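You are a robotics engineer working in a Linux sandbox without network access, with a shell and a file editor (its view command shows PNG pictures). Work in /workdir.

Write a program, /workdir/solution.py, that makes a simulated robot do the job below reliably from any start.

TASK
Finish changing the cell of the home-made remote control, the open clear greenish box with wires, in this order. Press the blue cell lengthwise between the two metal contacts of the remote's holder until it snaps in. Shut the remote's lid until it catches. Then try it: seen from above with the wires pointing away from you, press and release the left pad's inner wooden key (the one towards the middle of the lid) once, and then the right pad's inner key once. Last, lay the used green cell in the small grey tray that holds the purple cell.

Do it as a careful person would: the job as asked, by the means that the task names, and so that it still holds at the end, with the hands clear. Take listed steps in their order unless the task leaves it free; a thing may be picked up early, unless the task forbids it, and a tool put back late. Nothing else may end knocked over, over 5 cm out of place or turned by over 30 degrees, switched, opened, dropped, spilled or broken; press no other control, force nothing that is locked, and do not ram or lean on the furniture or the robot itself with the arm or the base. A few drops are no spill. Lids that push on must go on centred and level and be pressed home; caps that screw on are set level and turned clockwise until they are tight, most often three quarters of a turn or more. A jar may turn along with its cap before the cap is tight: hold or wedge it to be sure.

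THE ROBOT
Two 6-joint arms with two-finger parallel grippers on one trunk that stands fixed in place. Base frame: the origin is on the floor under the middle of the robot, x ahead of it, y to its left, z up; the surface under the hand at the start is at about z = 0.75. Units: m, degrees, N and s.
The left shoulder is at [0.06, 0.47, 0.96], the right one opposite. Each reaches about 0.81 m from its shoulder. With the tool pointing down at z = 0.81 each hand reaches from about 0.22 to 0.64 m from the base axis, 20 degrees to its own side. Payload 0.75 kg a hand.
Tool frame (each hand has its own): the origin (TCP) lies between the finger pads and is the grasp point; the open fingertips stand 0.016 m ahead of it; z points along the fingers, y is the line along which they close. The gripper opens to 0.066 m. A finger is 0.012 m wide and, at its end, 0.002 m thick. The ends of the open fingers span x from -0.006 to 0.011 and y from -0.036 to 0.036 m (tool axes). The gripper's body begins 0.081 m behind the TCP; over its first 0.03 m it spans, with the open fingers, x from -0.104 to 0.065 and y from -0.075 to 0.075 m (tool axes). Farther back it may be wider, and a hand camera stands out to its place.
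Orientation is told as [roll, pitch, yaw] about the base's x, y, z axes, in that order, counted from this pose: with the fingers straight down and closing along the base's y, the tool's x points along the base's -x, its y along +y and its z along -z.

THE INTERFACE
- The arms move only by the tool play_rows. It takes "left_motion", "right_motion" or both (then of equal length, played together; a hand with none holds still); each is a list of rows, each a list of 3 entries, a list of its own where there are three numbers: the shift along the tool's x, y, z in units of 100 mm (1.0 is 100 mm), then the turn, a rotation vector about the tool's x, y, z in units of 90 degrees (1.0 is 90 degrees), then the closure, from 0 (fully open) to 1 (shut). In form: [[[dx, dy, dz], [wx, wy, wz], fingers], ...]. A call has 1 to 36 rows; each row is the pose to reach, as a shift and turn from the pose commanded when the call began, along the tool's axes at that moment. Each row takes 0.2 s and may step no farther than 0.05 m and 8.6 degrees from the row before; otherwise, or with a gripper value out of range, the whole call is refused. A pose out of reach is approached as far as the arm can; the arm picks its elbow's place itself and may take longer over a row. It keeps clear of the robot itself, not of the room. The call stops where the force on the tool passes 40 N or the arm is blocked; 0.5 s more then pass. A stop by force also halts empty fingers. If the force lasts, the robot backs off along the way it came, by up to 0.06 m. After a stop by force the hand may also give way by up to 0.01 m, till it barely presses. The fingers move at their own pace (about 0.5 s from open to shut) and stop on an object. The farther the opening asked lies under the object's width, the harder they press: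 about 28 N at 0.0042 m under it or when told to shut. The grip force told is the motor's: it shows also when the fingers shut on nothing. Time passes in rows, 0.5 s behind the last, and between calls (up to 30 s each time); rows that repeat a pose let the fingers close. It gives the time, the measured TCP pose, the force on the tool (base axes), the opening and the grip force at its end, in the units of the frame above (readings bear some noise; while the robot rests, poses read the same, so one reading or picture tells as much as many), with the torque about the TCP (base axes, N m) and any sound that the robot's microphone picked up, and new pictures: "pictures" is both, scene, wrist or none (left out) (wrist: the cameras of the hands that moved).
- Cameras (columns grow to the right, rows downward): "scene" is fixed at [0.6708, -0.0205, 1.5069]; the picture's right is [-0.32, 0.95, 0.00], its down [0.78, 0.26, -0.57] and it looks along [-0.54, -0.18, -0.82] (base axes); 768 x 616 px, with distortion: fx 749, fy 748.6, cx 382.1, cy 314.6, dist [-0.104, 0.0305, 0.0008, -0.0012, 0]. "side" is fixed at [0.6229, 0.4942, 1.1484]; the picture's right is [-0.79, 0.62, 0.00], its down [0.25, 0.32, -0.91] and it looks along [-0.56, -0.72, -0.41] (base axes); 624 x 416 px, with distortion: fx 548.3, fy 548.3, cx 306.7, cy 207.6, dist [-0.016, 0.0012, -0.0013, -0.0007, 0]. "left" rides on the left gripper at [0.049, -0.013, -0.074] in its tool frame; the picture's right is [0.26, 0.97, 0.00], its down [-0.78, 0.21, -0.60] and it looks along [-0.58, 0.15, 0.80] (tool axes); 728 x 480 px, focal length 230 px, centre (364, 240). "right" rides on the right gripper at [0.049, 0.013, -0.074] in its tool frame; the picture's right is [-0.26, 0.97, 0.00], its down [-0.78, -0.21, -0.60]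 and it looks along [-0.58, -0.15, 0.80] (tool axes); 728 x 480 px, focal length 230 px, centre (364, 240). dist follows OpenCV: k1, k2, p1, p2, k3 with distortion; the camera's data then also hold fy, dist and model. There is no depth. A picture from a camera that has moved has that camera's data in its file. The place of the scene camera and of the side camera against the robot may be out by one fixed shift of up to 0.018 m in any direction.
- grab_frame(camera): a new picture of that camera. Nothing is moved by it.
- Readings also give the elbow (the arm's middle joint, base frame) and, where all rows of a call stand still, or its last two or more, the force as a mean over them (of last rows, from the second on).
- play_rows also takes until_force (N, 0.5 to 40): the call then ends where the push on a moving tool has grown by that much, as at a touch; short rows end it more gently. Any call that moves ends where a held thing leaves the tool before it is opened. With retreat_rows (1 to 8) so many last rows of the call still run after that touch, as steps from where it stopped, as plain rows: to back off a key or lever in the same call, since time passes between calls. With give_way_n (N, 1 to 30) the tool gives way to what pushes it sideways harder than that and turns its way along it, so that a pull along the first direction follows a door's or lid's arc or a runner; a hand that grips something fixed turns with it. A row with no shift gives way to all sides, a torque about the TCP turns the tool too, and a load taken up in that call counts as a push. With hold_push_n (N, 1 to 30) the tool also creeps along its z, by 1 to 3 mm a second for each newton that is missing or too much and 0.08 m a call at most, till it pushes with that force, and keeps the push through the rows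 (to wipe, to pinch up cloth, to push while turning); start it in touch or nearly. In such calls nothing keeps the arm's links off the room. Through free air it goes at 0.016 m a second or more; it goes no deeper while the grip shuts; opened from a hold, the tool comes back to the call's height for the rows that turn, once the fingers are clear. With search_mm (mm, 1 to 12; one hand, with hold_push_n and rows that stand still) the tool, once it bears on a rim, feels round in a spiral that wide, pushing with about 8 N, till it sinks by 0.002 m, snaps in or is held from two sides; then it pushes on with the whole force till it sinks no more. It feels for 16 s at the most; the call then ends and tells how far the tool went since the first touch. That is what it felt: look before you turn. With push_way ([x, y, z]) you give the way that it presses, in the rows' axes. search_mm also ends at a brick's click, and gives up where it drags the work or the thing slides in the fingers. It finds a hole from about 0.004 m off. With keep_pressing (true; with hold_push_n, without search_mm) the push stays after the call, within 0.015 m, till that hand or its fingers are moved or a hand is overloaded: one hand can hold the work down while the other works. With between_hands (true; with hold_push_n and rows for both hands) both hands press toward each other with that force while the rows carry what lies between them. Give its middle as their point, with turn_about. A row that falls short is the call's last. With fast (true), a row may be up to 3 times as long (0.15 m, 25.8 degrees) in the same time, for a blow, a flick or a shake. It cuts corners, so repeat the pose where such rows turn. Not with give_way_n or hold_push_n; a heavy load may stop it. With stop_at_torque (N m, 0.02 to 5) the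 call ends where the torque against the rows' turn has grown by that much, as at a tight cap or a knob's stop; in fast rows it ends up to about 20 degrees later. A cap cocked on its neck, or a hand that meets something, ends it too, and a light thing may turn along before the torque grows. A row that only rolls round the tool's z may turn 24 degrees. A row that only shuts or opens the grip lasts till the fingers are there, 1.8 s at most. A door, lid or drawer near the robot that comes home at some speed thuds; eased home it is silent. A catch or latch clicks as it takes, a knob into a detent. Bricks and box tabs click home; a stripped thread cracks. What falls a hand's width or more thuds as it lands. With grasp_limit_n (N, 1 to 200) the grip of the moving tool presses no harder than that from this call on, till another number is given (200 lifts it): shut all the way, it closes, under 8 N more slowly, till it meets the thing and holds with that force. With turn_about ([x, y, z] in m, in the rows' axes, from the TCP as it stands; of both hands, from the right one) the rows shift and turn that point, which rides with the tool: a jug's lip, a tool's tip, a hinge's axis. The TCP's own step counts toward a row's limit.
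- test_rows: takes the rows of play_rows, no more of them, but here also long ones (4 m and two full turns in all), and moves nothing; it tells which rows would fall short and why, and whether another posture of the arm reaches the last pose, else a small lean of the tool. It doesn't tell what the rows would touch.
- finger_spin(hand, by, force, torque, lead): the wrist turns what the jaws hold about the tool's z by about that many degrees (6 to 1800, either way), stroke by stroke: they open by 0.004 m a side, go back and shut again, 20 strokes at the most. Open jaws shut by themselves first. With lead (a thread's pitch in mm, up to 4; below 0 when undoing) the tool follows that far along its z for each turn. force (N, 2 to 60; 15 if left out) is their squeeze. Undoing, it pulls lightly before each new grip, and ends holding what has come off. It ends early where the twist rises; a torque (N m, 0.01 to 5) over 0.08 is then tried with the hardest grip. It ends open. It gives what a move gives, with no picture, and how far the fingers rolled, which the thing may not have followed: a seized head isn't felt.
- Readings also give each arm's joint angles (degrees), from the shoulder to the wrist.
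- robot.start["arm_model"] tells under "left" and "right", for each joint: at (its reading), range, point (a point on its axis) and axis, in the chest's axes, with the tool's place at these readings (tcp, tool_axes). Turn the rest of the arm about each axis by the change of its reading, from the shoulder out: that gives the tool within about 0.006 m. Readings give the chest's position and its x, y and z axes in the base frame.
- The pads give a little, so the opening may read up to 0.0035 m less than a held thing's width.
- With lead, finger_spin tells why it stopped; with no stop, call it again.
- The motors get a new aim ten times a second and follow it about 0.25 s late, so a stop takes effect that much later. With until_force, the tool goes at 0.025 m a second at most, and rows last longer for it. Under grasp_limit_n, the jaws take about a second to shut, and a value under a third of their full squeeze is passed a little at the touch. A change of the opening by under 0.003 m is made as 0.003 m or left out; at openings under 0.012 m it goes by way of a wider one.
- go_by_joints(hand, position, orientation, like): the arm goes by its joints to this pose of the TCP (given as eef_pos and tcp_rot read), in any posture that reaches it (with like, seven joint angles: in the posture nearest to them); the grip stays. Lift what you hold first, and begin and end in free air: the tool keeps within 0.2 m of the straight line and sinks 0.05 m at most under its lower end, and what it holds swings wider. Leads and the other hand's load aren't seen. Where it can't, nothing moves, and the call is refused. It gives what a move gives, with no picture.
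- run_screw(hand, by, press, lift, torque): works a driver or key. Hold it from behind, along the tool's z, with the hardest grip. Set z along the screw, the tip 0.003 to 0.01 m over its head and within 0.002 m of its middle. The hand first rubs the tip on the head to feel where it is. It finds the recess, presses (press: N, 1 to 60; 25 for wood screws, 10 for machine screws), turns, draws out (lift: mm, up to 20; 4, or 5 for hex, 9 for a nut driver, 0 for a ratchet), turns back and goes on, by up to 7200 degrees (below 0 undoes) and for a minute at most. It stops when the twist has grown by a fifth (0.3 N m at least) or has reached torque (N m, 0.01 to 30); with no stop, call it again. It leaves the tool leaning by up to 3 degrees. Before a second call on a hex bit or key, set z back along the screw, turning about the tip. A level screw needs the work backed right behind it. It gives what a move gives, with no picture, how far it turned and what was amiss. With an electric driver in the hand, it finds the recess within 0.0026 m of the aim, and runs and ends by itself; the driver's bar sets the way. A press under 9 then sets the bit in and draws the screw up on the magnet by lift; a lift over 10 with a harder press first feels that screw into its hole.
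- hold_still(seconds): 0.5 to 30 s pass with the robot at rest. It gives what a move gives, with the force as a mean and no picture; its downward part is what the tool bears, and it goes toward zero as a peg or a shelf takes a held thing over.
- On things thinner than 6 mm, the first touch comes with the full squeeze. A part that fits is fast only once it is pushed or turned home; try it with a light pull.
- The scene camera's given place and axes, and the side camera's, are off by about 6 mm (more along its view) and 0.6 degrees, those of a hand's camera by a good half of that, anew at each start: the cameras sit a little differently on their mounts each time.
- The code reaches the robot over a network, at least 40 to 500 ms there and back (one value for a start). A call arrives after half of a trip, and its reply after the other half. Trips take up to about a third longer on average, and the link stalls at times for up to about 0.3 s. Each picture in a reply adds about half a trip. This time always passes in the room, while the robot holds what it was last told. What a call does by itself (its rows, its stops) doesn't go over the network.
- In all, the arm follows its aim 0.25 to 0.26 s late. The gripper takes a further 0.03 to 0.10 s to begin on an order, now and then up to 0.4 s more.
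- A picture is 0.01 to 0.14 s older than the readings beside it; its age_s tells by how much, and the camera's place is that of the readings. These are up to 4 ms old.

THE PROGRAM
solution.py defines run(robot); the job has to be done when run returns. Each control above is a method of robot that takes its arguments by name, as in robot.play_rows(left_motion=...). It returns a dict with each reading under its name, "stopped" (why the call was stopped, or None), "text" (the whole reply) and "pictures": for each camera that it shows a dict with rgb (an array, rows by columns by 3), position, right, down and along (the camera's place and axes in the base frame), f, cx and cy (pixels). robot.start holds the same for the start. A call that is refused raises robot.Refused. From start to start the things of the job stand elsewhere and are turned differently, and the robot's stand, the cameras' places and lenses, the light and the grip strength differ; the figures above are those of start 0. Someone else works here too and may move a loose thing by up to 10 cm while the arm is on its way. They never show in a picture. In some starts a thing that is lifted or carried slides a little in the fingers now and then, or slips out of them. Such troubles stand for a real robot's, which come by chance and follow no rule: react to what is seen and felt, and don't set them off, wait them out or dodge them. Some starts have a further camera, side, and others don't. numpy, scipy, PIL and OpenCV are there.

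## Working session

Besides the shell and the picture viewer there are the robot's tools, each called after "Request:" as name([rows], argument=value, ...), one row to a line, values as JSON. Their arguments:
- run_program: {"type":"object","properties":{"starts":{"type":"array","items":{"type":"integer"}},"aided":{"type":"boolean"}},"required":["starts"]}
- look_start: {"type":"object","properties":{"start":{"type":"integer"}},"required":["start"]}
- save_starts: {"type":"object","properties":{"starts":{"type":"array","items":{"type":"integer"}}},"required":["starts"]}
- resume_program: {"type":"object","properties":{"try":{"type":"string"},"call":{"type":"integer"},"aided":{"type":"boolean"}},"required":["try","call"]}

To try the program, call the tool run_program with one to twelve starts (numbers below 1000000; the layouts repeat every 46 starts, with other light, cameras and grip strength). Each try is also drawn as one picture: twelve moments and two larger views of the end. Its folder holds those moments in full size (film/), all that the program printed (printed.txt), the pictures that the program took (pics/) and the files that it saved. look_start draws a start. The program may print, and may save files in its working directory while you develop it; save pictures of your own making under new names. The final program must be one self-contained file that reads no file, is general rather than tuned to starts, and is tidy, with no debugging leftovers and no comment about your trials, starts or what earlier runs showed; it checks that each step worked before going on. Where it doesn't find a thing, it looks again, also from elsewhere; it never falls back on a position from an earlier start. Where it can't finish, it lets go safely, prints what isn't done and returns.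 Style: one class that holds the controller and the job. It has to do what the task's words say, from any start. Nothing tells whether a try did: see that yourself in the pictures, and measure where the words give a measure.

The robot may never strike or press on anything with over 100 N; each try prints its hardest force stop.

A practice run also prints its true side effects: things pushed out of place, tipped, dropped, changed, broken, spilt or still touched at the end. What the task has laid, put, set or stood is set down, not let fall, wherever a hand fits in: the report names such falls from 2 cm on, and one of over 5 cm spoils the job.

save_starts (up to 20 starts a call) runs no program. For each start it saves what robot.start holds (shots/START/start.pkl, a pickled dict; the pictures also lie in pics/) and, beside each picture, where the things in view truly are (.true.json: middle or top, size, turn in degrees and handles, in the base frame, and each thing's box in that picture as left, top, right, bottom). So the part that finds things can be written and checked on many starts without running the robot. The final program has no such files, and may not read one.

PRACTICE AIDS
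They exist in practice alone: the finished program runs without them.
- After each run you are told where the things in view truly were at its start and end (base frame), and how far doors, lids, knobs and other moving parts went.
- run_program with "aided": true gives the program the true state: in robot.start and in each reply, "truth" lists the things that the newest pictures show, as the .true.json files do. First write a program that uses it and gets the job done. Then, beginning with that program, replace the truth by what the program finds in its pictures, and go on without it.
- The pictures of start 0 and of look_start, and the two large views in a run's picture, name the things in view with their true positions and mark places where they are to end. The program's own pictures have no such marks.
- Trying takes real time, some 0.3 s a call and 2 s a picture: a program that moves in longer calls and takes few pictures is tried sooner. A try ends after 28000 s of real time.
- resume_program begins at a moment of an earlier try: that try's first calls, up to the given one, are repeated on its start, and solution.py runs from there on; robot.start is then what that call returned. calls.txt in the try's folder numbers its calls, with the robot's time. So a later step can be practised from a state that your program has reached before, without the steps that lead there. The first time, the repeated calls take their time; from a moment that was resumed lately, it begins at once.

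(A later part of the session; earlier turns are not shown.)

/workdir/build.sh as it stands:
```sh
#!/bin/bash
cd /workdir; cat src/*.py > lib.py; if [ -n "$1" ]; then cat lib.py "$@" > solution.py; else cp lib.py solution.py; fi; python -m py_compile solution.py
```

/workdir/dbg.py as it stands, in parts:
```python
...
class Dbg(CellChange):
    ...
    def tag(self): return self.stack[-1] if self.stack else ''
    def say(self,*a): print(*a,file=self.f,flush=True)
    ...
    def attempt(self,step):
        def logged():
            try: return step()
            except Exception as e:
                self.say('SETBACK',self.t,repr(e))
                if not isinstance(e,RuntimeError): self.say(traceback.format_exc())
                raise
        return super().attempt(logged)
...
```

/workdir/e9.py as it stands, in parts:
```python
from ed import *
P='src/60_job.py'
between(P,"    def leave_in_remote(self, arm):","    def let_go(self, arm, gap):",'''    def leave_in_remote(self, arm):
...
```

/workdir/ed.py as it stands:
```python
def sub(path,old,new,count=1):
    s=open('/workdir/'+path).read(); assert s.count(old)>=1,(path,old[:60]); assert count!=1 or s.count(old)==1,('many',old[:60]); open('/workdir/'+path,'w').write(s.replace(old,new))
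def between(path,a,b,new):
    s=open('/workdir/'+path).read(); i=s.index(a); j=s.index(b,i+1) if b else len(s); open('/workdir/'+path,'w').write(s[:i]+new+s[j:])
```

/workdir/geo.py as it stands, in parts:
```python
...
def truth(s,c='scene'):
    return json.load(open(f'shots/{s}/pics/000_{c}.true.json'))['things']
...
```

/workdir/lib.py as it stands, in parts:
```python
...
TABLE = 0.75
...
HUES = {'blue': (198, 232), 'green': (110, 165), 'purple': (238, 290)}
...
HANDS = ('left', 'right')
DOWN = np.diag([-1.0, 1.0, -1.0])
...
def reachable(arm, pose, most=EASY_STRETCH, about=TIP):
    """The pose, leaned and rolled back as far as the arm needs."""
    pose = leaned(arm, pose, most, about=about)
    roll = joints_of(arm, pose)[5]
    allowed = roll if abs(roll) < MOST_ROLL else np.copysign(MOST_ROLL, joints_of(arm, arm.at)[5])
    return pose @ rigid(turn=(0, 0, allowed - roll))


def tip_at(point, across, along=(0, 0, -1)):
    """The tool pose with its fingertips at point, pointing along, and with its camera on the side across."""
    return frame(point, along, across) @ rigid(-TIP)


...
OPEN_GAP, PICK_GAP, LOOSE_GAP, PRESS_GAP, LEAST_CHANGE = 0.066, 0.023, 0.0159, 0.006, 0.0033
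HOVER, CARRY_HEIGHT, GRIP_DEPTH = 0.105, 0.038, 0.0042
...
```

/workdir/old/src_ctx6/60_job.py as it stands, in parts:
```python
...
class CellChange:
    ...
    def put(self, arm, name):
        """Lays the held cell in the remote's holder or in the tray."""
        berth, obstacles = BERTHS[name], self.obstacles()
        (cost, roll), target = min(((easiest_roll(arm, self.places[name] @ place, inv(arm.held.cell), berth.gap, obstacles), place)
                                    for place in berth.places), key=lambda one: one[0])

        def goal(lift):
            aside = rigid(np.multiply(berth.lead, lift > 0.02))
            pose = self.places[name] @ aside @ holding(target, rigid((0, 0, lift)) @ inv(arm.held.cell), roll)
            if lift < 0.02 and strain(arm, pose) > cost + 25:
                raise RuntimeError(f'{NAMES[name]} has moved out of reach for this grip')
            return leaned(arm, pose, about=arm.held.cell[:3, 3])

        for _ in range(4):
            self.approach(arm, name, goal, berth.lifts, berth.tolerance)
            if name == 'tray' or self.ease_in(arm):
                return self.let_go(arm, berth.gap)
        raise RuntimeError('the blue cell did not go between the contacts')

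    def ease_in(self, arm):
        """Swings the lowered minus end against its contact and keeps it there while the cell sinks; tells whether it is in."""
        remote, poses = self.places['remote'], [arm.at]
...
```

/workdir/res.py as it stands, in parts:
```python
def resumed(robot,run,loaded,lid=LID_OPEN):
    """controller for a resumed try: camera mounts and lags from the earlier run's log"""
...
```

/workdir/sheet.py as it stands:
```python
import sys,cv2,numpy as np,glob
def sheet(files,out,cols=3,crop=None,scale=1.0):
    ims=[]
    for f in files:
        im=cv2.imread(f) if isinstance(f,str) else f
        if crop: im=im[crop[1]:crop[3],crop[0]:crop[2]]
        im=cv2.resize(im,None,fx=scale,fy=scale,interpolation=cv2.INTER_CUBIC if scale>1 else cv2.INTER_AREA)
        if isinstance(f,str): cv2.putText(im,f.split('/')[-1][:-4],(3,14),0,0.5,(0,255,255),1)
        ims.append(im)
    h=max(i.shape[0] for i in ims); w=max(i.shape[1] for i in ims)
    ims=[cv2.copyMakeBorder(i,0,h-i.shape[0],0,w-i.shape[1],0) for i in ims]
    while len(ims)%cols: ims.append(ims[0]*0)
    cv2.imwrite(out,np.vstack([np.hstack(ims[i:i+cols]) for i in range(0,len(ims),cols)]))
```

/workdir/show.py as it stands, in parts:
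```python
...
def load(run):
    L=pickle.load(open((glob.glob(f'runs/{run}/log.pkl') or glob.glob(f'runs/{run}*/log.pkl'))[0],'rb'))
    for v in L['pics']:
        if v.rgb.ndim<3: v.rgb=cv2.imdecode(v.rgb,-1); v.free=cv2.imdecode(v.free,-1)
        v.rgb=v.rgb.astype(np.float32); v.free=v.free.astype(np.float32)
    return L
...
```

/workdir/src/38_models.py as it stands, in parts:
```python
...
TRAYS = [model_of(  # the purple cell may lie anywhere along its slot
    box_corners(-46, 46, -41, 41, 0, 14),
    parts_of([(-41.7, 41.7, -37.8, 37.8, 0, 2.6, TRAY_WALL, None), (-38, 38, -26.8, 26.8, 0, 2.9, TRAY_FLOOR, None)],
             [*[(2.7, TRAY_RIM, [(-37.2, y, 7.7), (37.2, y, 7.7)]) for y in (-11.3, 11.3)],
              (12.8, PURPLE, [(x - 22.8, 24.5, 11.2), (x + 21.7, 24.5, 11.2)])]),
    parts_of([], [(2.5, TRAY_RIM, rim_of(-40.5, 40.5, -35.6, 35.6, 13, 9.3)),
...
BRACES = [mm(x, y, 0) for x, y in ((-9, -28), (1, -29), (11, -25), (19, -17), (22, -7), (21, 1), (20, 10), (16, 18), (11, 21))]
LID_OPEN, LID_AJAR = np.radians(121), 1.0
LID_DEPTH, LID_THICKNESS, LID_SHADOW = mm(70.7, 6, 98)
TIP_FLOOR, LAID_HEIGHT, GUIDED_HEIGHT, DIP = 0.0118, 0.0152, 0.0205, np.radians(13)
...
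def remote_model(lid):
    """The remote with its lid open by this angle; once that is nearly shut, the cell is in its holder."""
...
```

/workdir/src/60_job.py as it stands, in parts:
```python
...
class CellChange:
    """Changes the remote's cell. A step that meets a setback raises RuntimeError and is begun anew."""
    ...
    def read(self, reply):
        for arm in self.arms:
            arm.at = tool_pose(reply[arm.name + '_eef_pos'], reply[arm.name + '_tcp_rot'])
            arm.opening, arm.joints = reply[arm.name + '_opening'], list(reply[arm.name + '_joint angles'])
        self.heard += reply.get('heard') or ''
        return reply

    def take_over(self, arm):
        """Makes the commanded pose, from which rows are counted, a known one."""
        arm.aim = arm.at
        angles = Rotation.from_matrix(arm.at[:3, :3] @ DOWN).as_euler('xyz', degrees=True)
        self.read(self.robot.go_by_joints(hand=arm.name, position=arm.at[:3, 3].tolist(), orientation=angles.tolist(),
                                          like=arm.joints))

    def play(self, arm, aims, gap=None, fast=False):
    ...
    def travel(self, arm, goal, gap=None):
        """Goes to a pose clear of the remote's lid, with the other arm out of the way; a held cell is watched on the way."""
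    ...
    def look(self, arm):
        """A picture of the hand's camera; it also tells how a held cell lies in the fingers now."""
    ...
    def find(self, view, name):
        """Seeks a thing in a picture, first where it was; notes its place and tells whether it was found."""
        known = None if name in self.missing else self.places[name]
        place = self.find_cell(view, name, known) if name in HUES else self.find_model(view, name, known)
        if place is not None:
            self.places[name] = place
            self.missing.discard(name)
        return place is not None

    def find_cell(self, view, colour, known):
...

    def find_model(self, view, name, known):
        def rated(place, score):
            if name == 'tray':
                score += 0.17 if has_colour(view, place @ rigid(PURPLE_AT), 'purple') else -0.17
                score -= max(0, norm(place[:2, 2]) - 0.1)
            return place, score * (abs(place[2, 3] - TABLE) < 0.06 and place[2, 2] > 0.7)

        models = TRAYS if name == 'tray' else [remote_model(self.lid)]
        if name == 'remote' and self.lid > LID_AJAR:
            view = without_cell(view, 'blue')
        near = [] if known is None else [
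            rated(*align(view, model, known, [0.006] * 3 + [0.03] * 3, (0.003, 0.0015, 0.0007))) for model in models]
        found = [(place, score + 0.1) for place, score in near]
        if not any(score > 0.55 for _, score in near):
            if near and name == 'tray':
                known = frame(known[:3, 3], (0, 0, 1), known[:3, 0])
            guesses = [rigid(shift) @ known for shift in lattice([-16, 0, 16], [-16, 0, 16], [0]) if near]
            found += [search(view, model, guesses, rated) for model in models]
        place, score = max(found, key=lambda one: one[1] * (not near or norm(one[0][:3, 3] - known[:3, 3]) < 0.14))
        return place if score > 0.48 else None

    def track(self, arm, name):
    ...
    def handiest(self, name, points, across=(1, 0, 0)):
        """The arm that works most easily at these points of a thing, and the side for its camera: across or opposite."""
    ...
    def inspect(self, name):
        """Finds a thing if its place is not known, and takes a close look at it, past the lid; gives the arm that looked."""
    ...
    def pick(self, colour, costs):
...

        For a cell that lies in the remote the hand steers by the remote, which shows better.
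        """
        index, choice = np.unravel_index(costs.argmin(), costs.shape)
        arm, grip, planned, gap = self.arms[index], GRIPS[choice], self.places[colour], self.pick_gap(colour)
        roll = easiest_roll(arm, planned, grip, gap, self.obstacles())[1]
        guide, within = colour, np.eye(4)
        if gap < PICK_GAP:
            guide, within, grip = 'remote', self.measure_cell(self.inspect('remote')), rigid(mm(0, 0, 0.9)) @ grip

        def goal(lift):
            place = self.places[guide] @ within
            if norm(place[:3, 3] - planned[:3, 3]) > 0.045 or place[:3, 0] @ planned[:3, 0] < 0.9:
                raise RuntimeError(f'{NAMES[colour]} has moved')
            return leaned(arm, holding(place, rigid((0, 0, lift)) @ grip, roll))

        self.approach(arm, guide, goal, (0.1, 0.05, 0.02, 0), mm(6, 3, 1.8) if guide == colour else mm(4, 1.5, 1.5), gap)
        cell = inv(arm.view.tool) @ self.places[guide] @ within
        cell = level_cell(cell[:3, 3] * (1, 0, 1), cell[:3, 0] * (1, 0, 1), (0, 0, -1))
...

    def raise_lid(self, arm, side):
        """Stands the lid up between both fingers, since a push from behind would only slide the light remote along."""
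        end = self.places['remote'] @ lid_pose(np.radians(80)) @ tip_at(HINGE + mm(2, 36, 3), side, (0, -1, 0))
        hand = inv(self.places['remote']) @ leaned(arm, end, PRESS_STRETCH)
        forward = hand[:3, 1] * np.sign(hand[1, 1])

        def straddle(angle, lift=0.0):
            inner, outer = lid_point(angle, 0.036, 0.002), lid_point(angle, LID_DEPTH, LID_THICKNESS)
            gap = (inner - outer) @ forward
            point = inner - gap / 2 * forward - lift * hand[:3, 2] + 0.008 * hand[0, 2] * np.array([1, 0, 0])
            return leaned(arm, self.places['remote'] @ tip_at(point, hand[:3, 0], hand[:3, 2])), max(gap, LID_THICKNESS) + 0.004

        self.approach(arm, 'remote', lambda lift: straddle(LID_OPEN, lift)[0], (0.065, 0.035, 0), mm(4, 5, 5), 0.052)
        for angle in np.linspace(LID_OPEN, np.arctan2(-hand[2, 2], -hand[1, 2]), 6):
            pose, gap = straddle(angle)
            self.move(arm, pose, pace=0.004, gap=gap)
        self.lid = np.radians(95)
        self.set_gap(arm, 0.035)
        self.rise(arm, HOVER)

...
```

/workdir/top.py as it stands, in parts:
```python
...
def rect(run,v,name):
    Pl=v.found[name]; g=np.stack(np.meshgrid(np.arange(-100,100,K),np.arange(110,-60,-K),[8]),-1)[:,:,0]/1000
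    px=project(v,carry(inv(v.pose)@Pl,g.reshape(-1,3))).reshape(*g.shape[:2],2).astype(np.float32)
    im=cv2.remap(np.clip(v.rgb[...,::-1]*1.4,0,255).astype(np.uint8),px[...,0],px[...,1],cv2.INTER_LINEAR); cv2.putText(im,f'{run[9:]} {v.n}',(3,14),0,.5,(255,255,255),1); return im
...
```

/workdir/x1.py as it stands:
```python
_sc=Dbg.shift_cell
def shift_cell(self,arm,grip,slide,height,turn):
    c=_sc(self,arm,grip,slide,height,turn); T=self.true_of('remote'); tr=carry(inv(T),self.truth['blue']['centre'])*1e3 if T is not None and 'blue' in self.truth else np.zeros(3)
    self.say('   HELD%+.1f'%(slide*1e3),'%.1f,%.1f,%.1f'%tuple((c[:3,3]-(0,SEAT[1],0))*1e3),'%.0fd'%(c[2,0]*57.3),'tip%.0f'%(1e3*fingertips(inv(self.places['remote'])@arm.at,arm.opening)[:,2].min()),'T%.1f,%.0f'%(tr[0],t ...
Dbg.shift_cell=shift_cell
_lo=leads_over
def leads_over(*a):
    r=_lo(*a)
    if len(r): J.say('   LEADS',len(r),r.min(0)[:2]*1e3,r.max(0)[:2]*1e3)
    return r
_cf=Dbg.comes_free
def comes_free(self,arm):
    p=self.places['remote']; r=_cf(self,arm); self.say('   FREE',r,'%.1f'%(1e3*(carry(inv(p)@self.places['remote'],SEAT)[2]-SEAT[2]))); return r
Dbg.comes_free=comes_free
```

```bash
cd /workdir && grep -n "HOVER\b.*=\|HOVER,.*=" src/*.py | head -3; python - <<'E'
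from ed import *
f='src/60_job.py'
sub(f,'''        arm.aim = arm.at
        angles = Rotation.from_matrix(arm.at[:3, :3] @ DOWN).as_euler('xyz', degrees=True)
        self.read(self.robot.go_by_joints(hand=arm.name, position=arm.at[:3, 3].tolist(), orientation=angles.tolist(),
                                          like=arm.joints))
''','''        for _ in range(4):
            arm.aim = arm.at
            angles = Rotation.from_matrix(arm.at[:3, :3] @ DOWN).as_euler('xyz', degrees=True)
            reply = self.robot.go_by_joints(hand=arm.name, position=arm.at[:3, 3].tolist(), orientation=angles.tolist(),
                                            like=arm.joints)
            if not self.read(reply)['stopped']:
                return
''')
sub(f,'''        place = self.find_cell(view, name, known) if name in HUES else self.find_model(view, name, known)
''','''        place = self.find_cell(view, name, known) if name in HUES else self.find_model(view, name, known, self.lid)[0]
''')
sub(f,'''    def find_model(self, view, name, known):
''','''    def find_model(self, view, name, known, lid):
        """The pose of the tray, or of the remote with its lid open so far, and how well that suits the picture."""
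''')
sub(f,'''        models = TRAYS if name == 'tray' else [remote_model(self.lid)]
        if name == 'remote' and self.lid > LID_AJAR:
''','''        models = TRAYS if name == 'tray' else [remote_model(lid)]
        if name == 'remote' and lid > LID_AJAR:
''')
sub(f,'''        return place if score > 0.48 else None
''','''        return (place if score > 0.48 else None), score
''')
sub(f,'''        else:
            self.inspect('remote')
        arm, side = self.handiest('remote', [lid_point''','''        else:
            self.gauge_lid()
        arm, side = self.handiest('remote', [lid_point''')
sub(f,'''    def raise_lid(self, arm, side):''','''    def gauge_lid(self):
        """Looks from above how far a lid that was moved stands open."""
        place, (arm, side) = self.places['remote'], self.handiest('remote', [(0, 0, 0)])
        self.travel(arm, reachable(arm, tip_at((*place[:2, 3], TABLE + HOVER), place[:3, :3] @ side)), OPEN_GAP)
        view = self.look(arm)
        self.lid = max(LID_STAGES, key=lambda lid: self.find_model(view, 'remote', place, lid)[1])
        self.inspect('remote')

    def raise_lid(self, arm, side):''')
sub(f,"        self.lid = np.radians(95)\n","        self.lid = LID_STAGES[-1]\n")
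sub('src/38_models.py',"LID_OPEN, LID_AJAR = np.radians(121), 1.0\n","LID_OPEN, LID_AJAR, LID_STAGES = np.radians(121), 1.0, np.radians([0, 20, 45, 95])\n")
E
./build.sh dbg.py x1.py; cat > l4.py <<'E'
from show import *
J=CellChange.__new__(CellChange)
for run in sys.argv[1:]:
    L=load(run); last=None;k=0
    for v in L['pics']:
        if v.tag in('inspect','swing_lid','') and 'remote' in v.found and v.loaded and v.cam in HANDS:
            t=v.truth.get('remote control lid',{}).get('now',-1)
            if last==(round(t),v.cam) : continue
            last=(round(t),v.cam)
            a=np.array([J.find_model(v,'remote',v.found['remote'],l)[1] for l in LID_STAGES])
            print(run,v.n,v.tag[:5],v.cam[0],'%4.0f'%t,(a*100).round().astype(int),int(np.degrees(LID_STAGES[a.argmax()]).round()))
E
python l4.py 071_start193 071_start206 071_start99 071_start104 054_start101
```

```text
src/50_plan.py:8:HOVER, CARRY_HEIGHT, GRIP_DEPTH = 0.105, 0.038, 0.0042
071_start193 65  r  125 [55 58 61 82] 95
071_start193 81 inspe l  125 [60 61 65 76] 95
071_start193 85 swing l   85 [59 61 62 73] 95
071_start193 86 swing l   80 [63 59 58 70] 95
071_start193 87 swing l   70 [60 62 57 70] 95
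071_start193 99 inspe r   70 [63 62 61 78] 95
071_start193 130 inspe r   69 [65 63 58 80] 95
071_start206 42  r  125 [59 61 57 84] 95
071_start206 51 swing r  100 [68 67 65 85] 95
071_start206 52 swing r   76 [57 56 62 82] 95
071_start206 53 swing r   46 [43 52 76 62] 45
071_start206 54 swing r   16 [61 84 62 59] 20
071_start206 61  r   -0 [87 70 55 56] 0
071_start99 37  l  122 [61 63 65 93] 95
071_start99 42 inspe l  123 [73 73 71 92] 95
071_start99 46 swing l   89 [70 75 80 91] 95
071_start99 47 swing l   75 [70 68 73 91] 95
071_start99 48 swing l   45 [54 59 78 74] 45
071_start99 49 swing l   14 [57 72 51 50] 20
071_start99 53  l   -0 [87 64 57 52] 0
071_start104 33  r  122 [67 67 69 88] 95
071_start104 43 swing r   89 [76 75 72 92] 95
071_start104 44 swing r   74 [58 58 55 67] 95
071_start104 45 swing r   46 [57 59 86 56] 45
071_start104 46 swing r   18 [59 81 50 58] 20
071_start104 50  r   -0 [90 66 52 60] 0
054_start101 41  r  123 [57 60 64 77] 95
054_start101 46 inspe r  124 [57 56 58 73] 95
054_start101 62 swing l   64 [59 63 64 78] 95
054_start101 64 swing l   45 [47 54 71 68] 45
054_start101 65 swing l   16 [53 69 41 44] 20
054_start101 70  l    6 [66 62 46 46] 0
054_start101 74 inspe r    6 [61 53 34 43] 0
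```

```bash
cd /workdir && cat res.py; cat x25.py | head -30; grep -n "^ *[0-9]*.*45[5-9]\.\|^ *[0-9]*.*46[0-1]\." runs/071_start193/calls.txt | head
```

```text
def resumed(robot,run,loaded,lid=LID_OPEN):
    """controller for a resumed try: camera mounts and lags from the earlier run's log"""
    global J
    now=robot.start; s=int(run.split('start')[-1]); L=pickle.load(open(f'/workdir/runs/{run}/log.pkl','rb'))
    fake=SimpleNamespace(start=pickle.load(open(f'/workdir/shots/{s}/start.pkl','rb')))
    J=Dbg(fake); J.robot=robot; J.read(now); J.loaded=loaded; J.lid=lid
    v=[v for v in L['pics'] if v.t<=now['t']+.01][-1]; J.places={**v.known,**v.found}; J.truth=dict(v.truth)
    for a,b in zip(J.arms,L['arms']):
        a.mount,a.lag=b.mount,b.lag; a.closure=1-a.opening/OPEN_GAP; a.parked=abs(a.at[1,3])>.4
        if v.cam==a.name and v.held: a.held=SimpleNamespace(**v.held); a.closure=1
        J.take_over(a)
    J.hand=next((a for a in J.arms if a.name==v.cam),None)
    return J
def run(robot):
    t=round(robot.start['t'])
    try: scenario(robot,t)
    finally: J.say('END',J.t); J.save()

def run(robot):
    J=None
    s=int(os.getcwd().split('start')[-1]); p={81:(0.447,-0.19),85:(0.39,-0.11)}[s]
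    for yaw in (0,-60,60):
        robot.go_by_joints(hand='right',position=[p[0],p[1],0.87],orientation=[0,0,yaw])
        r=robot.grab_frame(camera='right')
        print([(t['name'],t['now']) for t in r['truth'] if 'flag' in t['name']])
284:284 457.7 s play_rows
285:285 459.9 s play_rows
286:286 461.0 s play_rows
287:287 461.2 s grab_frame
```

```bash
cd /workdir && ls shots/193 2>/dev/null; cat > x26.py <<'E'

def scenario(robot,t):
    J=resumed(robot,'071_start193',True,0.0)
    J.say(J.attempt(J.shut_lid), J.lid)
E
./build.sh dbg.py res.py x26.py
```

```text
(no output)
```

Request:
save_starts(starts=[193])

```text
shots/193: start.pkl, pics/000_scene.true.json, pics/000_right.true.json, pics/000_left.true.json, pics/000_side.true.json
```

Request:
resume_program(try="071_start193", call=285, aided=true)

```text
start 193: the program ran to its end; ended at 528 s after 36 calls; force stops 0; side effects: none; picture: runs/073_start193/film.png
truly, at the start (base frame, m): remote control middle [0.496, 0.001, 0.76], turned 97.0 degrees; remote control lid middle [0.557, 0.007, 0.792], turned to 120.3 degrees (shut 0.0, open 125.0); left pad inner key middle [0.567, -0.01, 0.795], slid to -0.0 (shut 0.0, open 0.002); right pad inner key middle [0.562, 0.031, 0.797], slid to -0.0 (shut 0.0, open 0.002); lithium cell middle [0.27, -0.059, 0.757], turned 41.0 degrees; cell tray top [0.34, 0.05, 0.753], turned -90.0 degrees; lithium cell middle [0.3, -0.22, 0.757], turned -90.0 degrees; lithium cell middle [0.364, 0.05, 0.761], turned -89.0 degrees; blue and red wire middle [0.388, 0.054, 0.762]; green and black wire middle [0.39, 0.054, 0.761]; cell tray middle [0.34, 0.05, 0.757], turned -90.0 degrees; craft stick middle [0.44, 0.135, 0.751], turned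 -87.0 degrees; near gear motor middle [0.439, 0.085, 0.755], turned -62.0 degrees; far gear motor flag middle [0.47, -0.103, 0.755], turned to -0.0 degrees (shut 0.0, open 360.0); far small motor middle [0.419, -0.015, 0.758], turned -34.0 degrees; far small motor flag middle [0.422, -0.011, 0.758], turned to -6.0 degrees (shut 0.0, open 360.0)
truly, at the end (base frame, m): remote control middle [0.464, -0.029, 0.76], turned 107.0 degrees; remote control lid middle [0.466, -0.029, 0.772], turned to 2.5 degrees (shut 0.0, open 125.0); left pad inner key middle [0.466, -0.048, 0.777], slid to -0.0 (shut 0.0, open 0.002); right pad inner key middle [0.452, -0.01, 0.777], slid to -0.0 (shut 0.0, open 0.002); lithium cell middle [0.27, -0.059, 0.757], turned 41.0 degrees; cell tray top [0.34, 0.05, 0.753], turned -90.0 degrees; right pad forward key middle [0.435, -0.002, 0.778], slid to -0.0 (shut 0.0, open 0.002); blue and red wire middle [0.433, -0.052, 0.769]; left pad forward key middle [0.456, -0.065, 0.778], slid to -0.0 (shut 0.0, open 0.002); green and black wire middle [0.43, -0.051, 0.768]; right pad reverse key middle [0.462, 0.006, 0.777], slid to -0.0 (shut 0.0, open 0.002); right pad outer key middle [0.445, 0.014, 0.777], slid to -0.0 (shut 0.0, open 0.002); left pad reverse key middle [0.482, -0.057, 0.777], slid to -0.0 (shut 0.0, open 0.002); left pad outer key middle [0.472, -0.075, 0.777], slid to -0.0 (shut 0.0, open 0.002); lithium cell middle [0.485, -0.022, 0.759], turned 109.0 degrees; far small motor middle [0.392, -0.037, 0.758], turned 13.0 degrees
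truly, parts that move: remote control lid turns from 0 (shut) to 125 (open) degrees: 120.3 at the start, 2.5 to 125 on the way, 2.5 at the end; left pad inner key slides from 0 (shut) to 2 (open) mm: -0 at the start, -0 to -0 on the way, -0 at the end; right pad inner key slides from 0 (shut) to 2 (open) mm: -0 at the start, -0 to -0 on the way, -0 at the end; far gear motor flag turns from 0 (shut) to 360 (open) degrees: -0 at the start, -0 to -0 on the way, -0 at the end; far small motor flag turns from 0 (shut) to 360 (open) degrees: -6 at the start, -6 to -5.4 on the way, -5.4 at the end; test button slides from 0 (shut) to 2 (open) mm: -0 at the start, -0 to -0 on the way, -0 at the end; right pad forward key slides from 0 (shut) to 2 (open) mm: -0 at the start, -0 to -0 on the way, -0 at the end; right pad outer key slides from 0 (shut) to 2 (open) mm: -0 at the start, -0 to -0 on the way, -0 at the end
```

```bash
cd /workdir && cut -c1-170 runs/073_start193/log.txt | tail -30; cat top.py | head -30; grep LEADS runs/071_start193/log.txt runs/071_start147/log.txt
```

```text
     move right 463.2 1 err [ 1.4 -3.2 -8.9] str 0.948 lean 10
inspect remote t=463/8
 survey remote t=463/8
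     move right 469.9 1 err [ 1.  -0.2 -5. ] str 0.948 lean 9
     move right 474.6 18 err [-0.8 -1.8  6.4] str 0.566 lean 0
   1 scene remote [0.7, 0.66] 1.2s at[455.2 -20.4 758.1] vs true[-10.8   7.6   8.1] lid 70 rc [466 -28] 107
   2 right remote [0.03, 0.72] 1.6s d[ 12.4 -10.7  -7.2] tip[ -3.4   6.  104.2] lid 70 rc [466 -28] 107
swing_lid right t=481/19
   3 right remote [0.68] 0.1s d[ 0.  -0.1 -0. ] tip[ -3.1   5.8 104.3] lid 70 rc [466 -28] 107
     move right 484.8 4 err [ 1.9 -2.8  3.3] str 0.961 lean 29
     move right 490.8 15 err [-0.3 -1.5 -5.3] str 0.961 lean 15
   4 right remote [0.66] 0.1s d[-0.9  0.6  0.3] tip[  0.3 -32.   69.7] lid 70 rc [466 -28] 107
   5 right remote [0.59] 0.1s d[-0.1 -0.2  0.5] tip[ 0.8 -1.2 63.5] lid 47 rc [465 -28] 107
   6 right remote [0.55, 0.65] 1.7s d[-1.4 -0.2  3.4] tip[ 3.3 19.  35.7] lid 20 rc [465 -28] 107
press_lid right 10 t=497/38
   7 right remote [0.34, 0.5] 1.7s d[-1.8 -1.   5.9] tip[ 5.4 31.7 51.2] lid 19 rc [465 -28] 107
   8 right remote [0.37, 0.53] 1.6s d[-0.1 -0.1 -0.2] tip[ 5.4 23.9 43.9] lid 19 rc [465 -28] 107
   9 right remote [0.35, 0.5] 1.6s d[ 0.  -0.3 -0.3] tip[ 2.9 24.5 31.4] lid 19 rc [465 -28] 107
   push 10 '' 0 lean 5
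press_lid right 16 t=514/59
   10 right remote [0.71] 0.2s d[ 1.9  0.7 -8.1] tip[ 6.7 12.5 70.9] lid 2 rc [465 -29] 107
   11 right remote [0.67] 0.1s d[0.1 0.4 0.1] tip[ 1.8 25.3 40.1] lid 2 rc [465 -29] 107
   12 right remote [0.66] 0.1s d[-0.1  0.1  0.3] tip[ 1.4 25.6 29.6] lid 2 rc [465 -29] 107
  !! 525.9 None {'heard': 'click'}
   push 16 'click' 0 lean 0
   13 right remote [0.66] 0.1s d[ 0.3 -0.4 -0.4] tip[ 2.  26.3 56.2] lid 2 rc [464 -29] 107
None 0.0
END 527.2
from show import *
ims=[]; K=.8
def rect(run,v,name):
    Pl=v.found[name]; g=np.stack(np.meshgrid(np.arange(-100,100,K),np.arange(110,-60,-K),[8]),-1)[:,:,0]/1000
    px=project(v,carry(inv(v.pose)@Pl,g.reshape(-1,3))).reshape(*g.shape[:2],2).astype(np.float32)
    im=cv2.remap(np.clip(v.rgb[...,::-1]*1.4,0,255).astype(np.uint8),px[...,0],px[...,1],cv2.INTER_LINEAR); cv2.putText(im,f'{run[9:]} {v.n}',(3,14),0,.5,(255,255,255),1); return im
for d in sorted(glob.glob(f'runs/{sys.argv[1]}*')):
    run=d[5:]; P=load(run)['pics']; row=[]
    for name in ('remote','tray'):
        vs=[v for v in P if v.tag=='inspect' and name in v.found and (v.lid>1 or name=='tray')]
        vs=[v for v in vs if not any(w.n==v.n+1 for w in vs)]
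        row+=[rect(run,v,name) for v in (vs[1:] if name=='remote' else vs[-1:])]
    row=row[-5:]; ims+=row+[row[0]*0]*(5-len(row))
sheet(ims,'v/a.png',5)
runs/071_start193/log.txt:   LEADS 23 [-48.7 -34. ] [-48.7  30. ]
runs/071_start193/log.txt:   LEADS 16 [-48.7  12.4] [-48.7  27. ]
runs/071_start193/log.txt:   LEADS 4 [-48.7  -4.3] [-48.7  -2.8]
runs/071_start147/log.txt:   LEADS 7 [-48.7 -34. ] [-48.7 -31. ]
runs/071_start147/log.txt:   LEADS 13 [-48.7  24. ] [-41.9  32. ]
runs/071_start147/log.txt:   LEADS 2 [-28.3  32. ] [-27.8  32. ]
runs/071_start147/log.txt:   LEADS 1 [-13.9  11.3] [-13.9  11.3]
```

```bash
cd /workdir; cat > top2.py <<'E'
from show import *
exec(open('top.py').read().split('for d in')[0])
for run in sys.argv[1:]:
    P=load(run)['pics']; vs=[v for v in P if v.tag=='inspect' and 'remote' in v.found and v.lid>1]
    vs=[v for v in vs if not any(w.n==v.n+1 for w in vs)]
    row=[rect(run,v,'remote') for v in vs][:6]; ims+=row+[row[0]*0]*(6-len(row))
sheet(ims,'v/a.png',6)
E
python top2.py 071_start193 071_start147 071_start215 071_start261; grep -n "pull_lead\|LEADS\|FREE\|^inspect\|^insert" runs/071_start193/log.txt | head -30
```

```text
6:inspect remote t=21/15
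10:   LEADS 23 [-48.7 -34. ] [-48.7  30. ]
11:pull_lead remote t=27/24
19:   FREE True -0.0
20:inspect remote t=65/82
38:insert right t=93/104
70:inspect remote t=151/168
74:   LEADS 16 [-48.7  12.4] [-48.7  27. ]
75:pull_lead remote t=159/172
84:   FREE True -0.5
86:inspect remote t=192/214
102:insert right t=213/228
124:   FREE True 0.1
152:inspect remote t=282/329
154:   LEADS 4 [-48.7  -4.3] [-48.7  -2.8]
155:pull_lead remote t=292/334
162:   FREE True 4.4
165:inspect remote t=321/384
214:inspect remote t=405/463
238:inspect remote t=460/520
261:inspect remote t=509/574
281:inspect remote t=556/623
300:inspect remote t=602/672
323:inspect remote t=651/726
351:inspect remote t=697/766
379:inspect remote t=753/813
```

View /workdir/v/a.png

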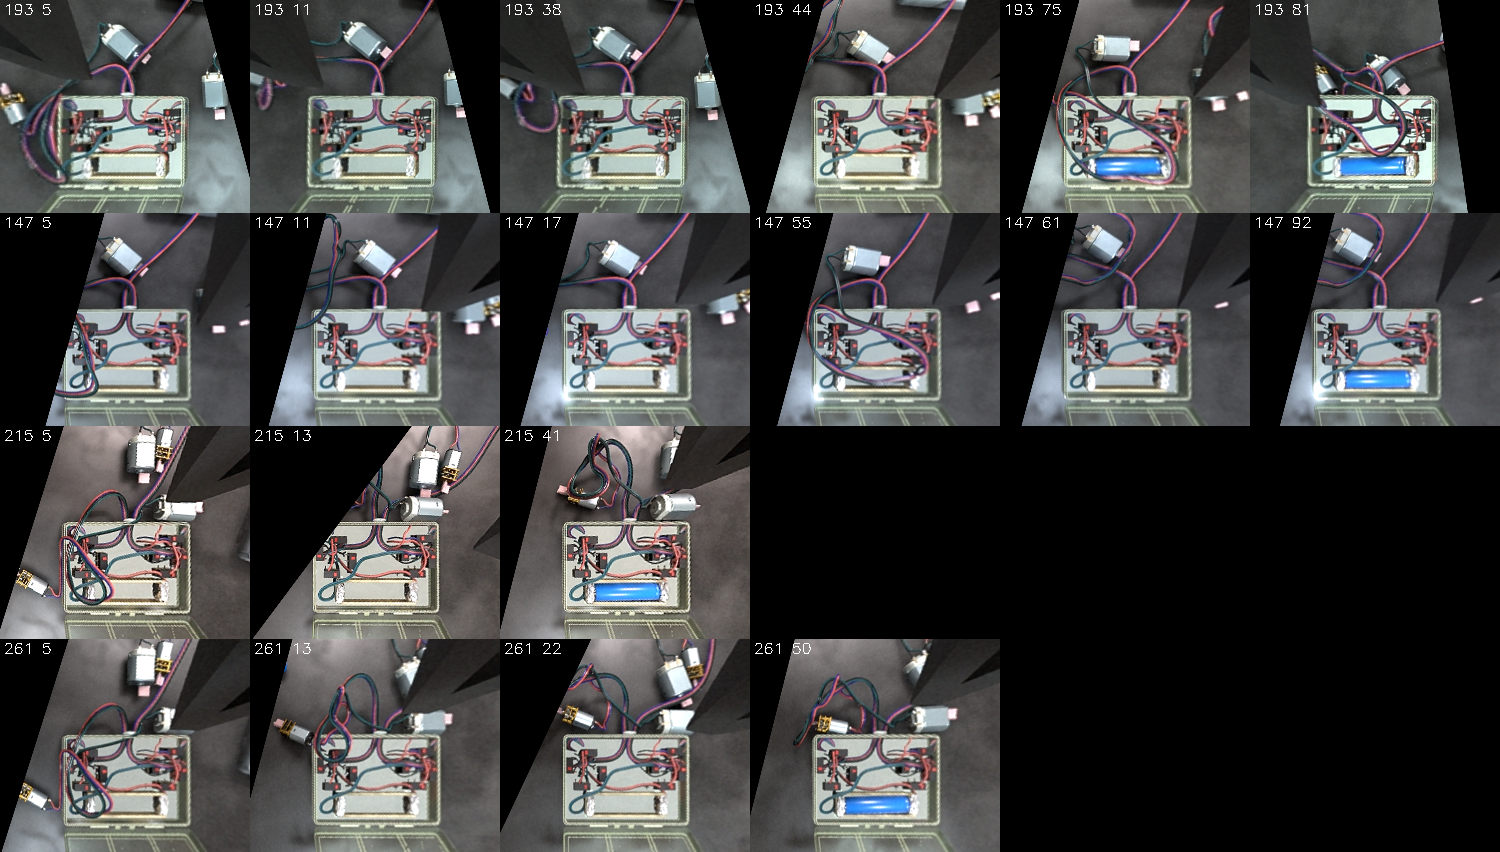

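```bash
cd /workdir && cat src/10_geometry.py src/20_pictures.py src/25_fingers.py src/30_cells.py
```

```text
from colorsys import rgb_to_hsv
from itertools import cycle, islice
from types import SimpleNamespace

import cv2
import numpy as np
from scipy.ndimage import map_coordinates, uniform_filter1d
from scipy.spatial import ConvexHull, cKDTree
from scipy.spatial.transform import Rotation

inv = np.linalg.inv
norm = np.linalg.norm

TABLE = 0.75
WORK_AREA = ((0.17, 0.78), (-0.42, 0.42))


# ---------------------------------------------------------------- poses (4x4, metres, radians)

def rigid(shift=(0, 0, 0), turn=(0, 0, 0)):
    """A pose from a shift and a rotation vector."""
    pose = np.eye(4)
    pose[:3, :3] = cv2.Rodrigues(np.array(turn, float))[0]
    pose[:3, 3] = shift
    return pose


def frame(origin, z, x):
    """The pose with this z axis whose x axis lies nearest to x."""
    pose = rigid(origin)
    y = unit(np.cross(z, x))
    pose[:3, :3] = np.array([np.cross(y, unit(z)), y, unit(z)]).T
    return pose


def carry(pose, points):
    return np.asarray(points, float) @ pose[:3, :3].T + pose[:3, 3]


def rotvec(pose):
    return Rotation.from_matrix(pose[:3, :3]).as_rotvec()


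def unit(vector):
    return np.asarray(vector, float) / (norm(vector, axis=-1, keepdims=True) + 1e-12)


def turned(pose, turn, about):
    """The pose turned by a rotation vector about a point, both in the outer frame."""
    return rigid(about, turn) @ rigid(-np.asarray(about)) @ pose


def mm(*values):
    return np.array(values, float) / 1000


# ---------------------------------------------------------------- pictures

def view_of(shot):
    """A picture with its camera; free marks the pixels that the fingers leave."""
    rgb = np.asarray(shot['rgb'])[..., :3].astype(np.float32)
    return SimpleNamespace(
        rgb=rgb, free=np.ones(rgb.shape[:2], np.float32), pose=frame(shot['position'], shot['along'], shot['right']),
        focal=np.array([shot['f'], shot.get('fy') or shot['f']]), centre=np.array([shot['cx'], shot['cy']]) - 0.5,
        dist=shot.get('dist'))


def distort(view, xy):
    if view.dist is None:
        return xy
    k1, k2, p1, p2, k3 = view.dist
    x, y = xy[..., 0], xy[..., 1]
    r2 = np.minimum(x * x + y * y, 1.5)
    radial = 1 + r2 * (k1 + r2 * (k2 + r2 * k3))
    return np.stack([x * radial + 2 * p1 * x * y + p2 * (r2 + 2 * x * x),
                     y * radial + p1 * (r2 + 2 * y * y) + 2 * p2 * x * y], -1)


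def project(view, points):
    """Pixels of points given in the camera's frame."""
    return distort(view, points[..., :2] / np.maximum(points[..., 2:], 0.005)) * view.focal + view.centre


def rays_of(view, pixels):
    seen = (np.asarray(pixels, float) - view.centre) / view.focal
    xy = seen
    for _ in range(0 if view.dist is None else 5):
        xy = xy + seen - distort(view, xy)
    return np.concatenate([xy, np.ones_like(xy[..., :1])], -1)


def on_level(view, pixels, height):
    """Where the rays of these pixels meet a level plane."""
    rays = rays_of(view, pixels) @ view.pose[:3, :3].T
    return view.pose[:3, 3] + rays * (height - view.pose[2, 3]) / np.minimum(rays[..., 2:], -0.02)


def blur(image, sigma):
    return cv2.GaussianBlur(image, (0, 0), sigma)


def sample(image, pixels):
    """Values between the pixels; zero outside the picture."""
    return map_coordinates(image, [pixels[..., 1], pixels[..., 0]], order=1)


def find_edges(image, pixels, normals, reach):
    """Along each normal, the place of the steepest rise and its slope."""
    steps = np.arange(-reach - 1, reach + 1.01, 0.5)
    slope = 2 * np.gradient(sample(image, pixels[:, None] + normals[:, None] * steps[:, None]), axis=1)
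    best = (slope * np.exp(-0.3 * (steps / reach) ** 2))[:, 2:-2].argmax(1) + 2
    before, peak, after = (slope[np.arange(len(best)), best + k] for k in (-1, 0, 1))
    shift = np.clip(0.25 * (before - after) / np.minimum(before - 2 * peak + after, -1e-9), -0.5, 0.5)
    return pixels + normals * (steps[best] + shift)[:, None], peak


def fit_edges(outline, pictures, spread, least, reaches, values=None):
    """Fits the values that outline(values) turns into pixels and normals, one pair for each picture.

    The values are drawn towards zero as spread allows; an edge counts from the slope least on.
    Gives the values, the share of the visible outline that lies on an edge, and the share that is visible.
    """
    values = np.zeros(len(spread)) if values is None else values
    for reach in reaches:
        lines = outline(values)
        found = [find_edges(image, *line, reach) for (image, _), line in zip(pictures, lines)]
        edges, slope = (np.concatenate(part) for part in zip(*found))
        visible = np.concatenate([sample(free, line[0]) for (_, free), line in zip(pictures, lines)]) > 0.99
        normals = np.concatenate([line[1] for line in lines])
        trust = visible * np.clip(slope / least - 0.5, 0, 1)

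        def misses(trial):
            return ((np.concatenate([line[0] for line in outline(trial)]) - edges) * normals).sum(1)

        miss = misses(values)
        jacobian = np.array([(misses(values + 0.02 * step) - miss) / 0.02 for step in np.diag(spread)]).T
        change = np.zeros(len(spread))
        for _ in range(4):
            weight = trust / (1 + ((miss + jacobian @ change) / (0.3 * reach)) ** 2)
            weighted = jacobian.T * weight
            change = -np.linalg.solve(weighted @ jacobian + np.eye(len(spread)), weighted @ miss + values / spread)
        values = values + change * spread
    close = np.abs(miss + jacobian @ change) < 1.2
    return values, (trust * close).sum() / max(visible.sum(), 1), visible.mean()


# ---------------------------------------------------------------- fingers (tool frame in mm, y counted from the opening)

TIP = mm(5, 0, 15.3)
FINGER_HULLS = (
    [(0, 0, 15.3), (10, 0, 15.3), (10, 2, 15.3), (0, 2, 15.3), (-25, 6, -53), (22, 5, -30), (19, 20, -26), (-14, 20, -26)],
    [(x, y, z) for y in (5, 25.5) for x, z in ((22, -33), (28, -42), (31, -50), (30, -58), (26, -72), (-25, -55), (-25, -72))])
FINGER_EDGES = (((0, 0, 15.3), (-24.7, 6.8, -52.5), 1, np.linspace(0.04, 0.85, 16)),
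                ((10, 0.85, 15.3), (17.5, 17.7, -22.5), -1, np.linspace(0.03, 0.42, 10)),
                ((10, 0.2, 15.3), (0, 0, 15.3), 1, np.linspace(0.25, 0.75, 4)))


def finger_points(points, opening, side):
    return (np.array(points) / 1000 + [0, opening / 2, 0]) * [1, side, 1]


def mask_out(view, pixels):
    outline = cv2.convexHull(np.rint(pixels).astype(np.int32))
    cv2.fillConvexPoly(view.free, outline, 0)
    cv2.polylines(view.free, [outline], True, 0, 5)


def mask_fingers(view, mount, opening):
    for side in (1, -1):
        for hull in FINGER_HULLS:
            mask_out(view, project(view, carry(mount, finger_points(hull, opening, side))))


def fit_mount(views, openings, mount):
    """The tool's pose in its camera's frame, from the outlines of the dark fingers on a bright ground."""
    near = np.sign(inv(mount)[1, 3])
    samples = []
    for opening in openings:
        rows = [(a + share * (b - a), 0.02 * (b - a), side * outward)
                for side in (1, -1) for index, (*ends, outward, shares) in enumerate(FINGER_EDGES)
                if index < 2 or side != near or opening > 0.06
                for a, b in [finger_points(ends, opening, side)] for share in shares]
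        samples.append([np.array(column) for column in zip(*rows)])

    def outline(values):
        pose = mount @ rigid(values[:3], values[3:])
        lines = []
        for view, (points, steps, outward) in zip(views, samples):
            pixels = project(view, carry(pose, points))
            along = unit(project(view, carry(pose, points + steps)) - pixels)
            lines.append((pixels, along[:, ::-1] * [-1, 1] * outward[:, None]))
        return lines

    pictures = [(blur(view.rgb.mean(2), 0.8), view.free) for view in views]
    soft = [blur(np.log(image + 20), 2.5) for image, _ in pictures]

    def contrast(values):
        return sum((sample(image, pixels + 4 * normals) - sample(image, pixels - 4 * normals)).sum()
                   for image, (pixels, normals) in zip(soft, outline(values)))

    span = np.arange(-0.009, 0.0091, 0.002)
    coarse = max((np.array([x, y, z, 0, 0, 0]) for x in span for y in span for z in span), key=contrast)
    values, share, _ = fit_edges(outline, pictures, np.array([0.003] * 3 + [0.006] * 3), 3.0, (8, 5, 3, 3), coarse)
    return mount @ rigid(values[:3], values[3:]), share


# ---------------------------------------------------------------- cells (a cell's x axis runs along it, to its plus end)

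CELL_LENGTH, CELL_RADIUS = 0.0476, 0.00655
HALO = 0.3  # pixels by which blur widens a cell
TINTS = {'blue': (-1, 0, 1), 'green': (-0.5, 1, -0.5)}
HUES = {'blue': (198, 232), 'green': (110, 165), 'purple': (238, 290)}


def tint(view, colour):
    """How strongly each pixel shows a cell's colour."""
    return view.rgb @ np.array(TINTS[colour], np.float32) / (view.rgb.sum(2) + 120)


def without_cell(view, colour):
    """The picture with the broad patches of a cell's colour masked out."""
    patches = (blur(tint(view, colour), 1.0) > 0.12).astype(np.uint8)
    for operation, size in ((cv2.MORPH_OPEN, 7), (cv2.MORPH_CLOSE, 9), (cv2.MORPH_DILATE, 7)):
        patches = cv2.morphologyEx(patches, operation, np.ones((size, size)))
    return SimpleNamespace(**{**vars(view), 'free': view.free * (1 - patches)})


def has_colour(view, place, colour):
    """Whether the more vivid half of a cell at place has the hue of this colour."""
    points = mm(*[(x, y, 0) for x in range(-20, 21, 2) for y in range(-4, 5, 2)])
    pixels = project(view, carry(inv(view.pose) @ place, points))
    pixels = pixels[sample(view.free, pixels) > 0.99]
    if len(pixels) < 10:
        return False
    rgb = np.stack([sample(view.rgb[..., k], pixels) for k in range(3)], -1)
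    chroma = np.ptp(rgb, axis=1) / (rgb.sum(1) + 120)
    vivid = chroma >= np.median(chroma)
    return chroma[vivid].mean() > 0.07 and HUES[colour][0] < 360 * rgb_to_hsv(*rgb[vivid].mean(0))[0] < HUES[colour][1]


def cell_outline(view, place):
    """Pixels and inward normals of the outline of a cell at place (camera frame)."""
    middle, axis = place[:3, 3], place[:3, 0]
    toward = (middle @ axis) * axis - middle
    limb = np.arccos(min(CELL_RADIUS / norm(toward), 0.99))
    toward = unit(toward)
    across = np.cross(axis, toward)
    runs = [(np.linspace(-0.46, 0.46, 14), np.full(14, side * limb)) for side in (1, -1)]
    for end in (0.5, -0.5):
        faces_us = end * (middle @ axis + end * CELL_LENGTH) < 0
        arc = np.linspace(-0.7, 0.7, 9)
        runs.append((np.full(9, end), np.pi + arc * (np.pi - limb) if faces_us else arc * limb))
    pixels, normals = [], []
    for shares, angles in runs:
        points = middle + np.outer(shares * CELL_LENGTH, axis)
        points += CELL_RADIUS * (np.outer(np.cos(angles), toward) + np.outer(np.sin(angles), across))
        pixels.append(project(view, points))
        normals.append(unit(np.gradient(pixels[-1], axis=0))[:, ::-1] * [-1, 1])
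    pixels, normals = np.concatenate(pixels), np.concatenate(normals)
    return pixels, normals * np.sign(((pixels.mean(0) - pixels) * normals).sum(1))[:, None]


def fit_cell(views, colour, guess, spread, reaches=(8, 5, 3, 2, 2)):
    """Refines a cell's pose; spread tells how far it may shift along its three axes and turn about y and z."""
    def pose(values):
        return guess @ rigid(values[:3], (0, *values[3:5]))

    def outline(values):
        lines = [cell_outline(view, inv(view.pose) @ pose(values)) for view in views]
        return [(pixels - (HALO + values[5]) * inward, inward) for pixels, inward in lines]

    def without_print(view):
        size = 1 + 2 * round(0.002 * view.focal[0] / norm(guess[:3, 3] - view.pose[:3, 3]))
        return cv2.morphologyEx(blur(view.rgb @ np.float32(TINTS[colour]), 0.7), cv2.MORPH_CLOSE, np.ones((size, size)))

    pictures = [(without_print(view), view.free) for view in views]
    values, share, visible = fit_edges(outline, pictures, np.array([*spread, HALO]), 3.5, reaches)
    return pose(values), share, visible


def level_cell(middle, axis, up=(0, 0, 1)):
    """A cell's pose with its x axis along axis and its z axis as near to up as that allows."""
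    return frame(middle, np.cross(axis, np.cross(up, axis)), axis)


def groove_lead(view, cell):
    """By how much the blue cell glints more near its +x end than near the other; only the plus end has a groove that does."""
    place = inv(view.pose) @ cell
    middle, axis = place[:3, 3], place[:3, 0]
    toward = unit((middle @ axis) * axis - middle)
    along, angles = np.arange(-27, 27.1, 0.25) / 1000, np.linspace(-0.9, 0.9, 19)[:, None, None]
    ring = np.cos(angles) * toward + np.sin(angles) * np.cross(axis, toward)
    pixels = project(view, middle + along[:, None] * axis + CELL_RADIUS * ring)
    light = sample(np.log(view.rgb[..., :2].sum(2) + 60), pixels)
    sleeve = sample(tint(view, 'blue') * view.free, pixels) > 0.15
    ridge = np.maximum(0, light[:, 6:-6] - np.maximum(light[:, :-12], light[:, 12:])) * sleeve[:, :-12] * sleeve[:, 12:]
    glint = np.sqrt((ridge ** 2).mean(0))
    return glint[-34:].max() - glint[:34].max()


def cells_in(view, colour):
    """Poses of the cells of this colour in the picture, the clearest first."""
    patches = cv2.morphologyEx((blur(tint(view, colour), 1.0) > 0.07) * view.free, cv2.MORPH_CLOSE, np.ones((5, 5)))
    count, labels, stats, _ = cv2.connectedComponentsWithStats(patches.astype(np.uint8))
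    found = []
    for label in np.nonzero(stats[1:count, cv2.CC_STAT_AREA] > 40)[0] + 1:
        points = on_level(view, np.argwhere(labels == label)[:, ::-1], TABLE + 0.007)
        middle = points.mean(0)
        _, widths, axes = np.linalg.svd((points - middle) / np.sqrt(len(points) / 12), full_matrices=False)
        if not (0.02 < widths[0] < 0.09 and all(low < at < high for at, (low, high) in zip(middle, WORK_AREA))):
            continue
        reach = max(4, round(0.006 * view.focal[0] / norm(middle - view.pose[:3, 3])))
        pose, share, visible = fit_cell([view], colour, level_cell(middle, axes[0]), (0.008, 0.008, 0.008, 0.08, 0.2),
                                        (reach, reach, 3, 2, 2))
        if share > 0.6 and visible > 0.4 and has_colour(view, pose, colour):
            found.append((share * np.sqrt(visible), pose))
    return [pose for _, pose in sorted(found, key=lambda one: -one[0])]
```

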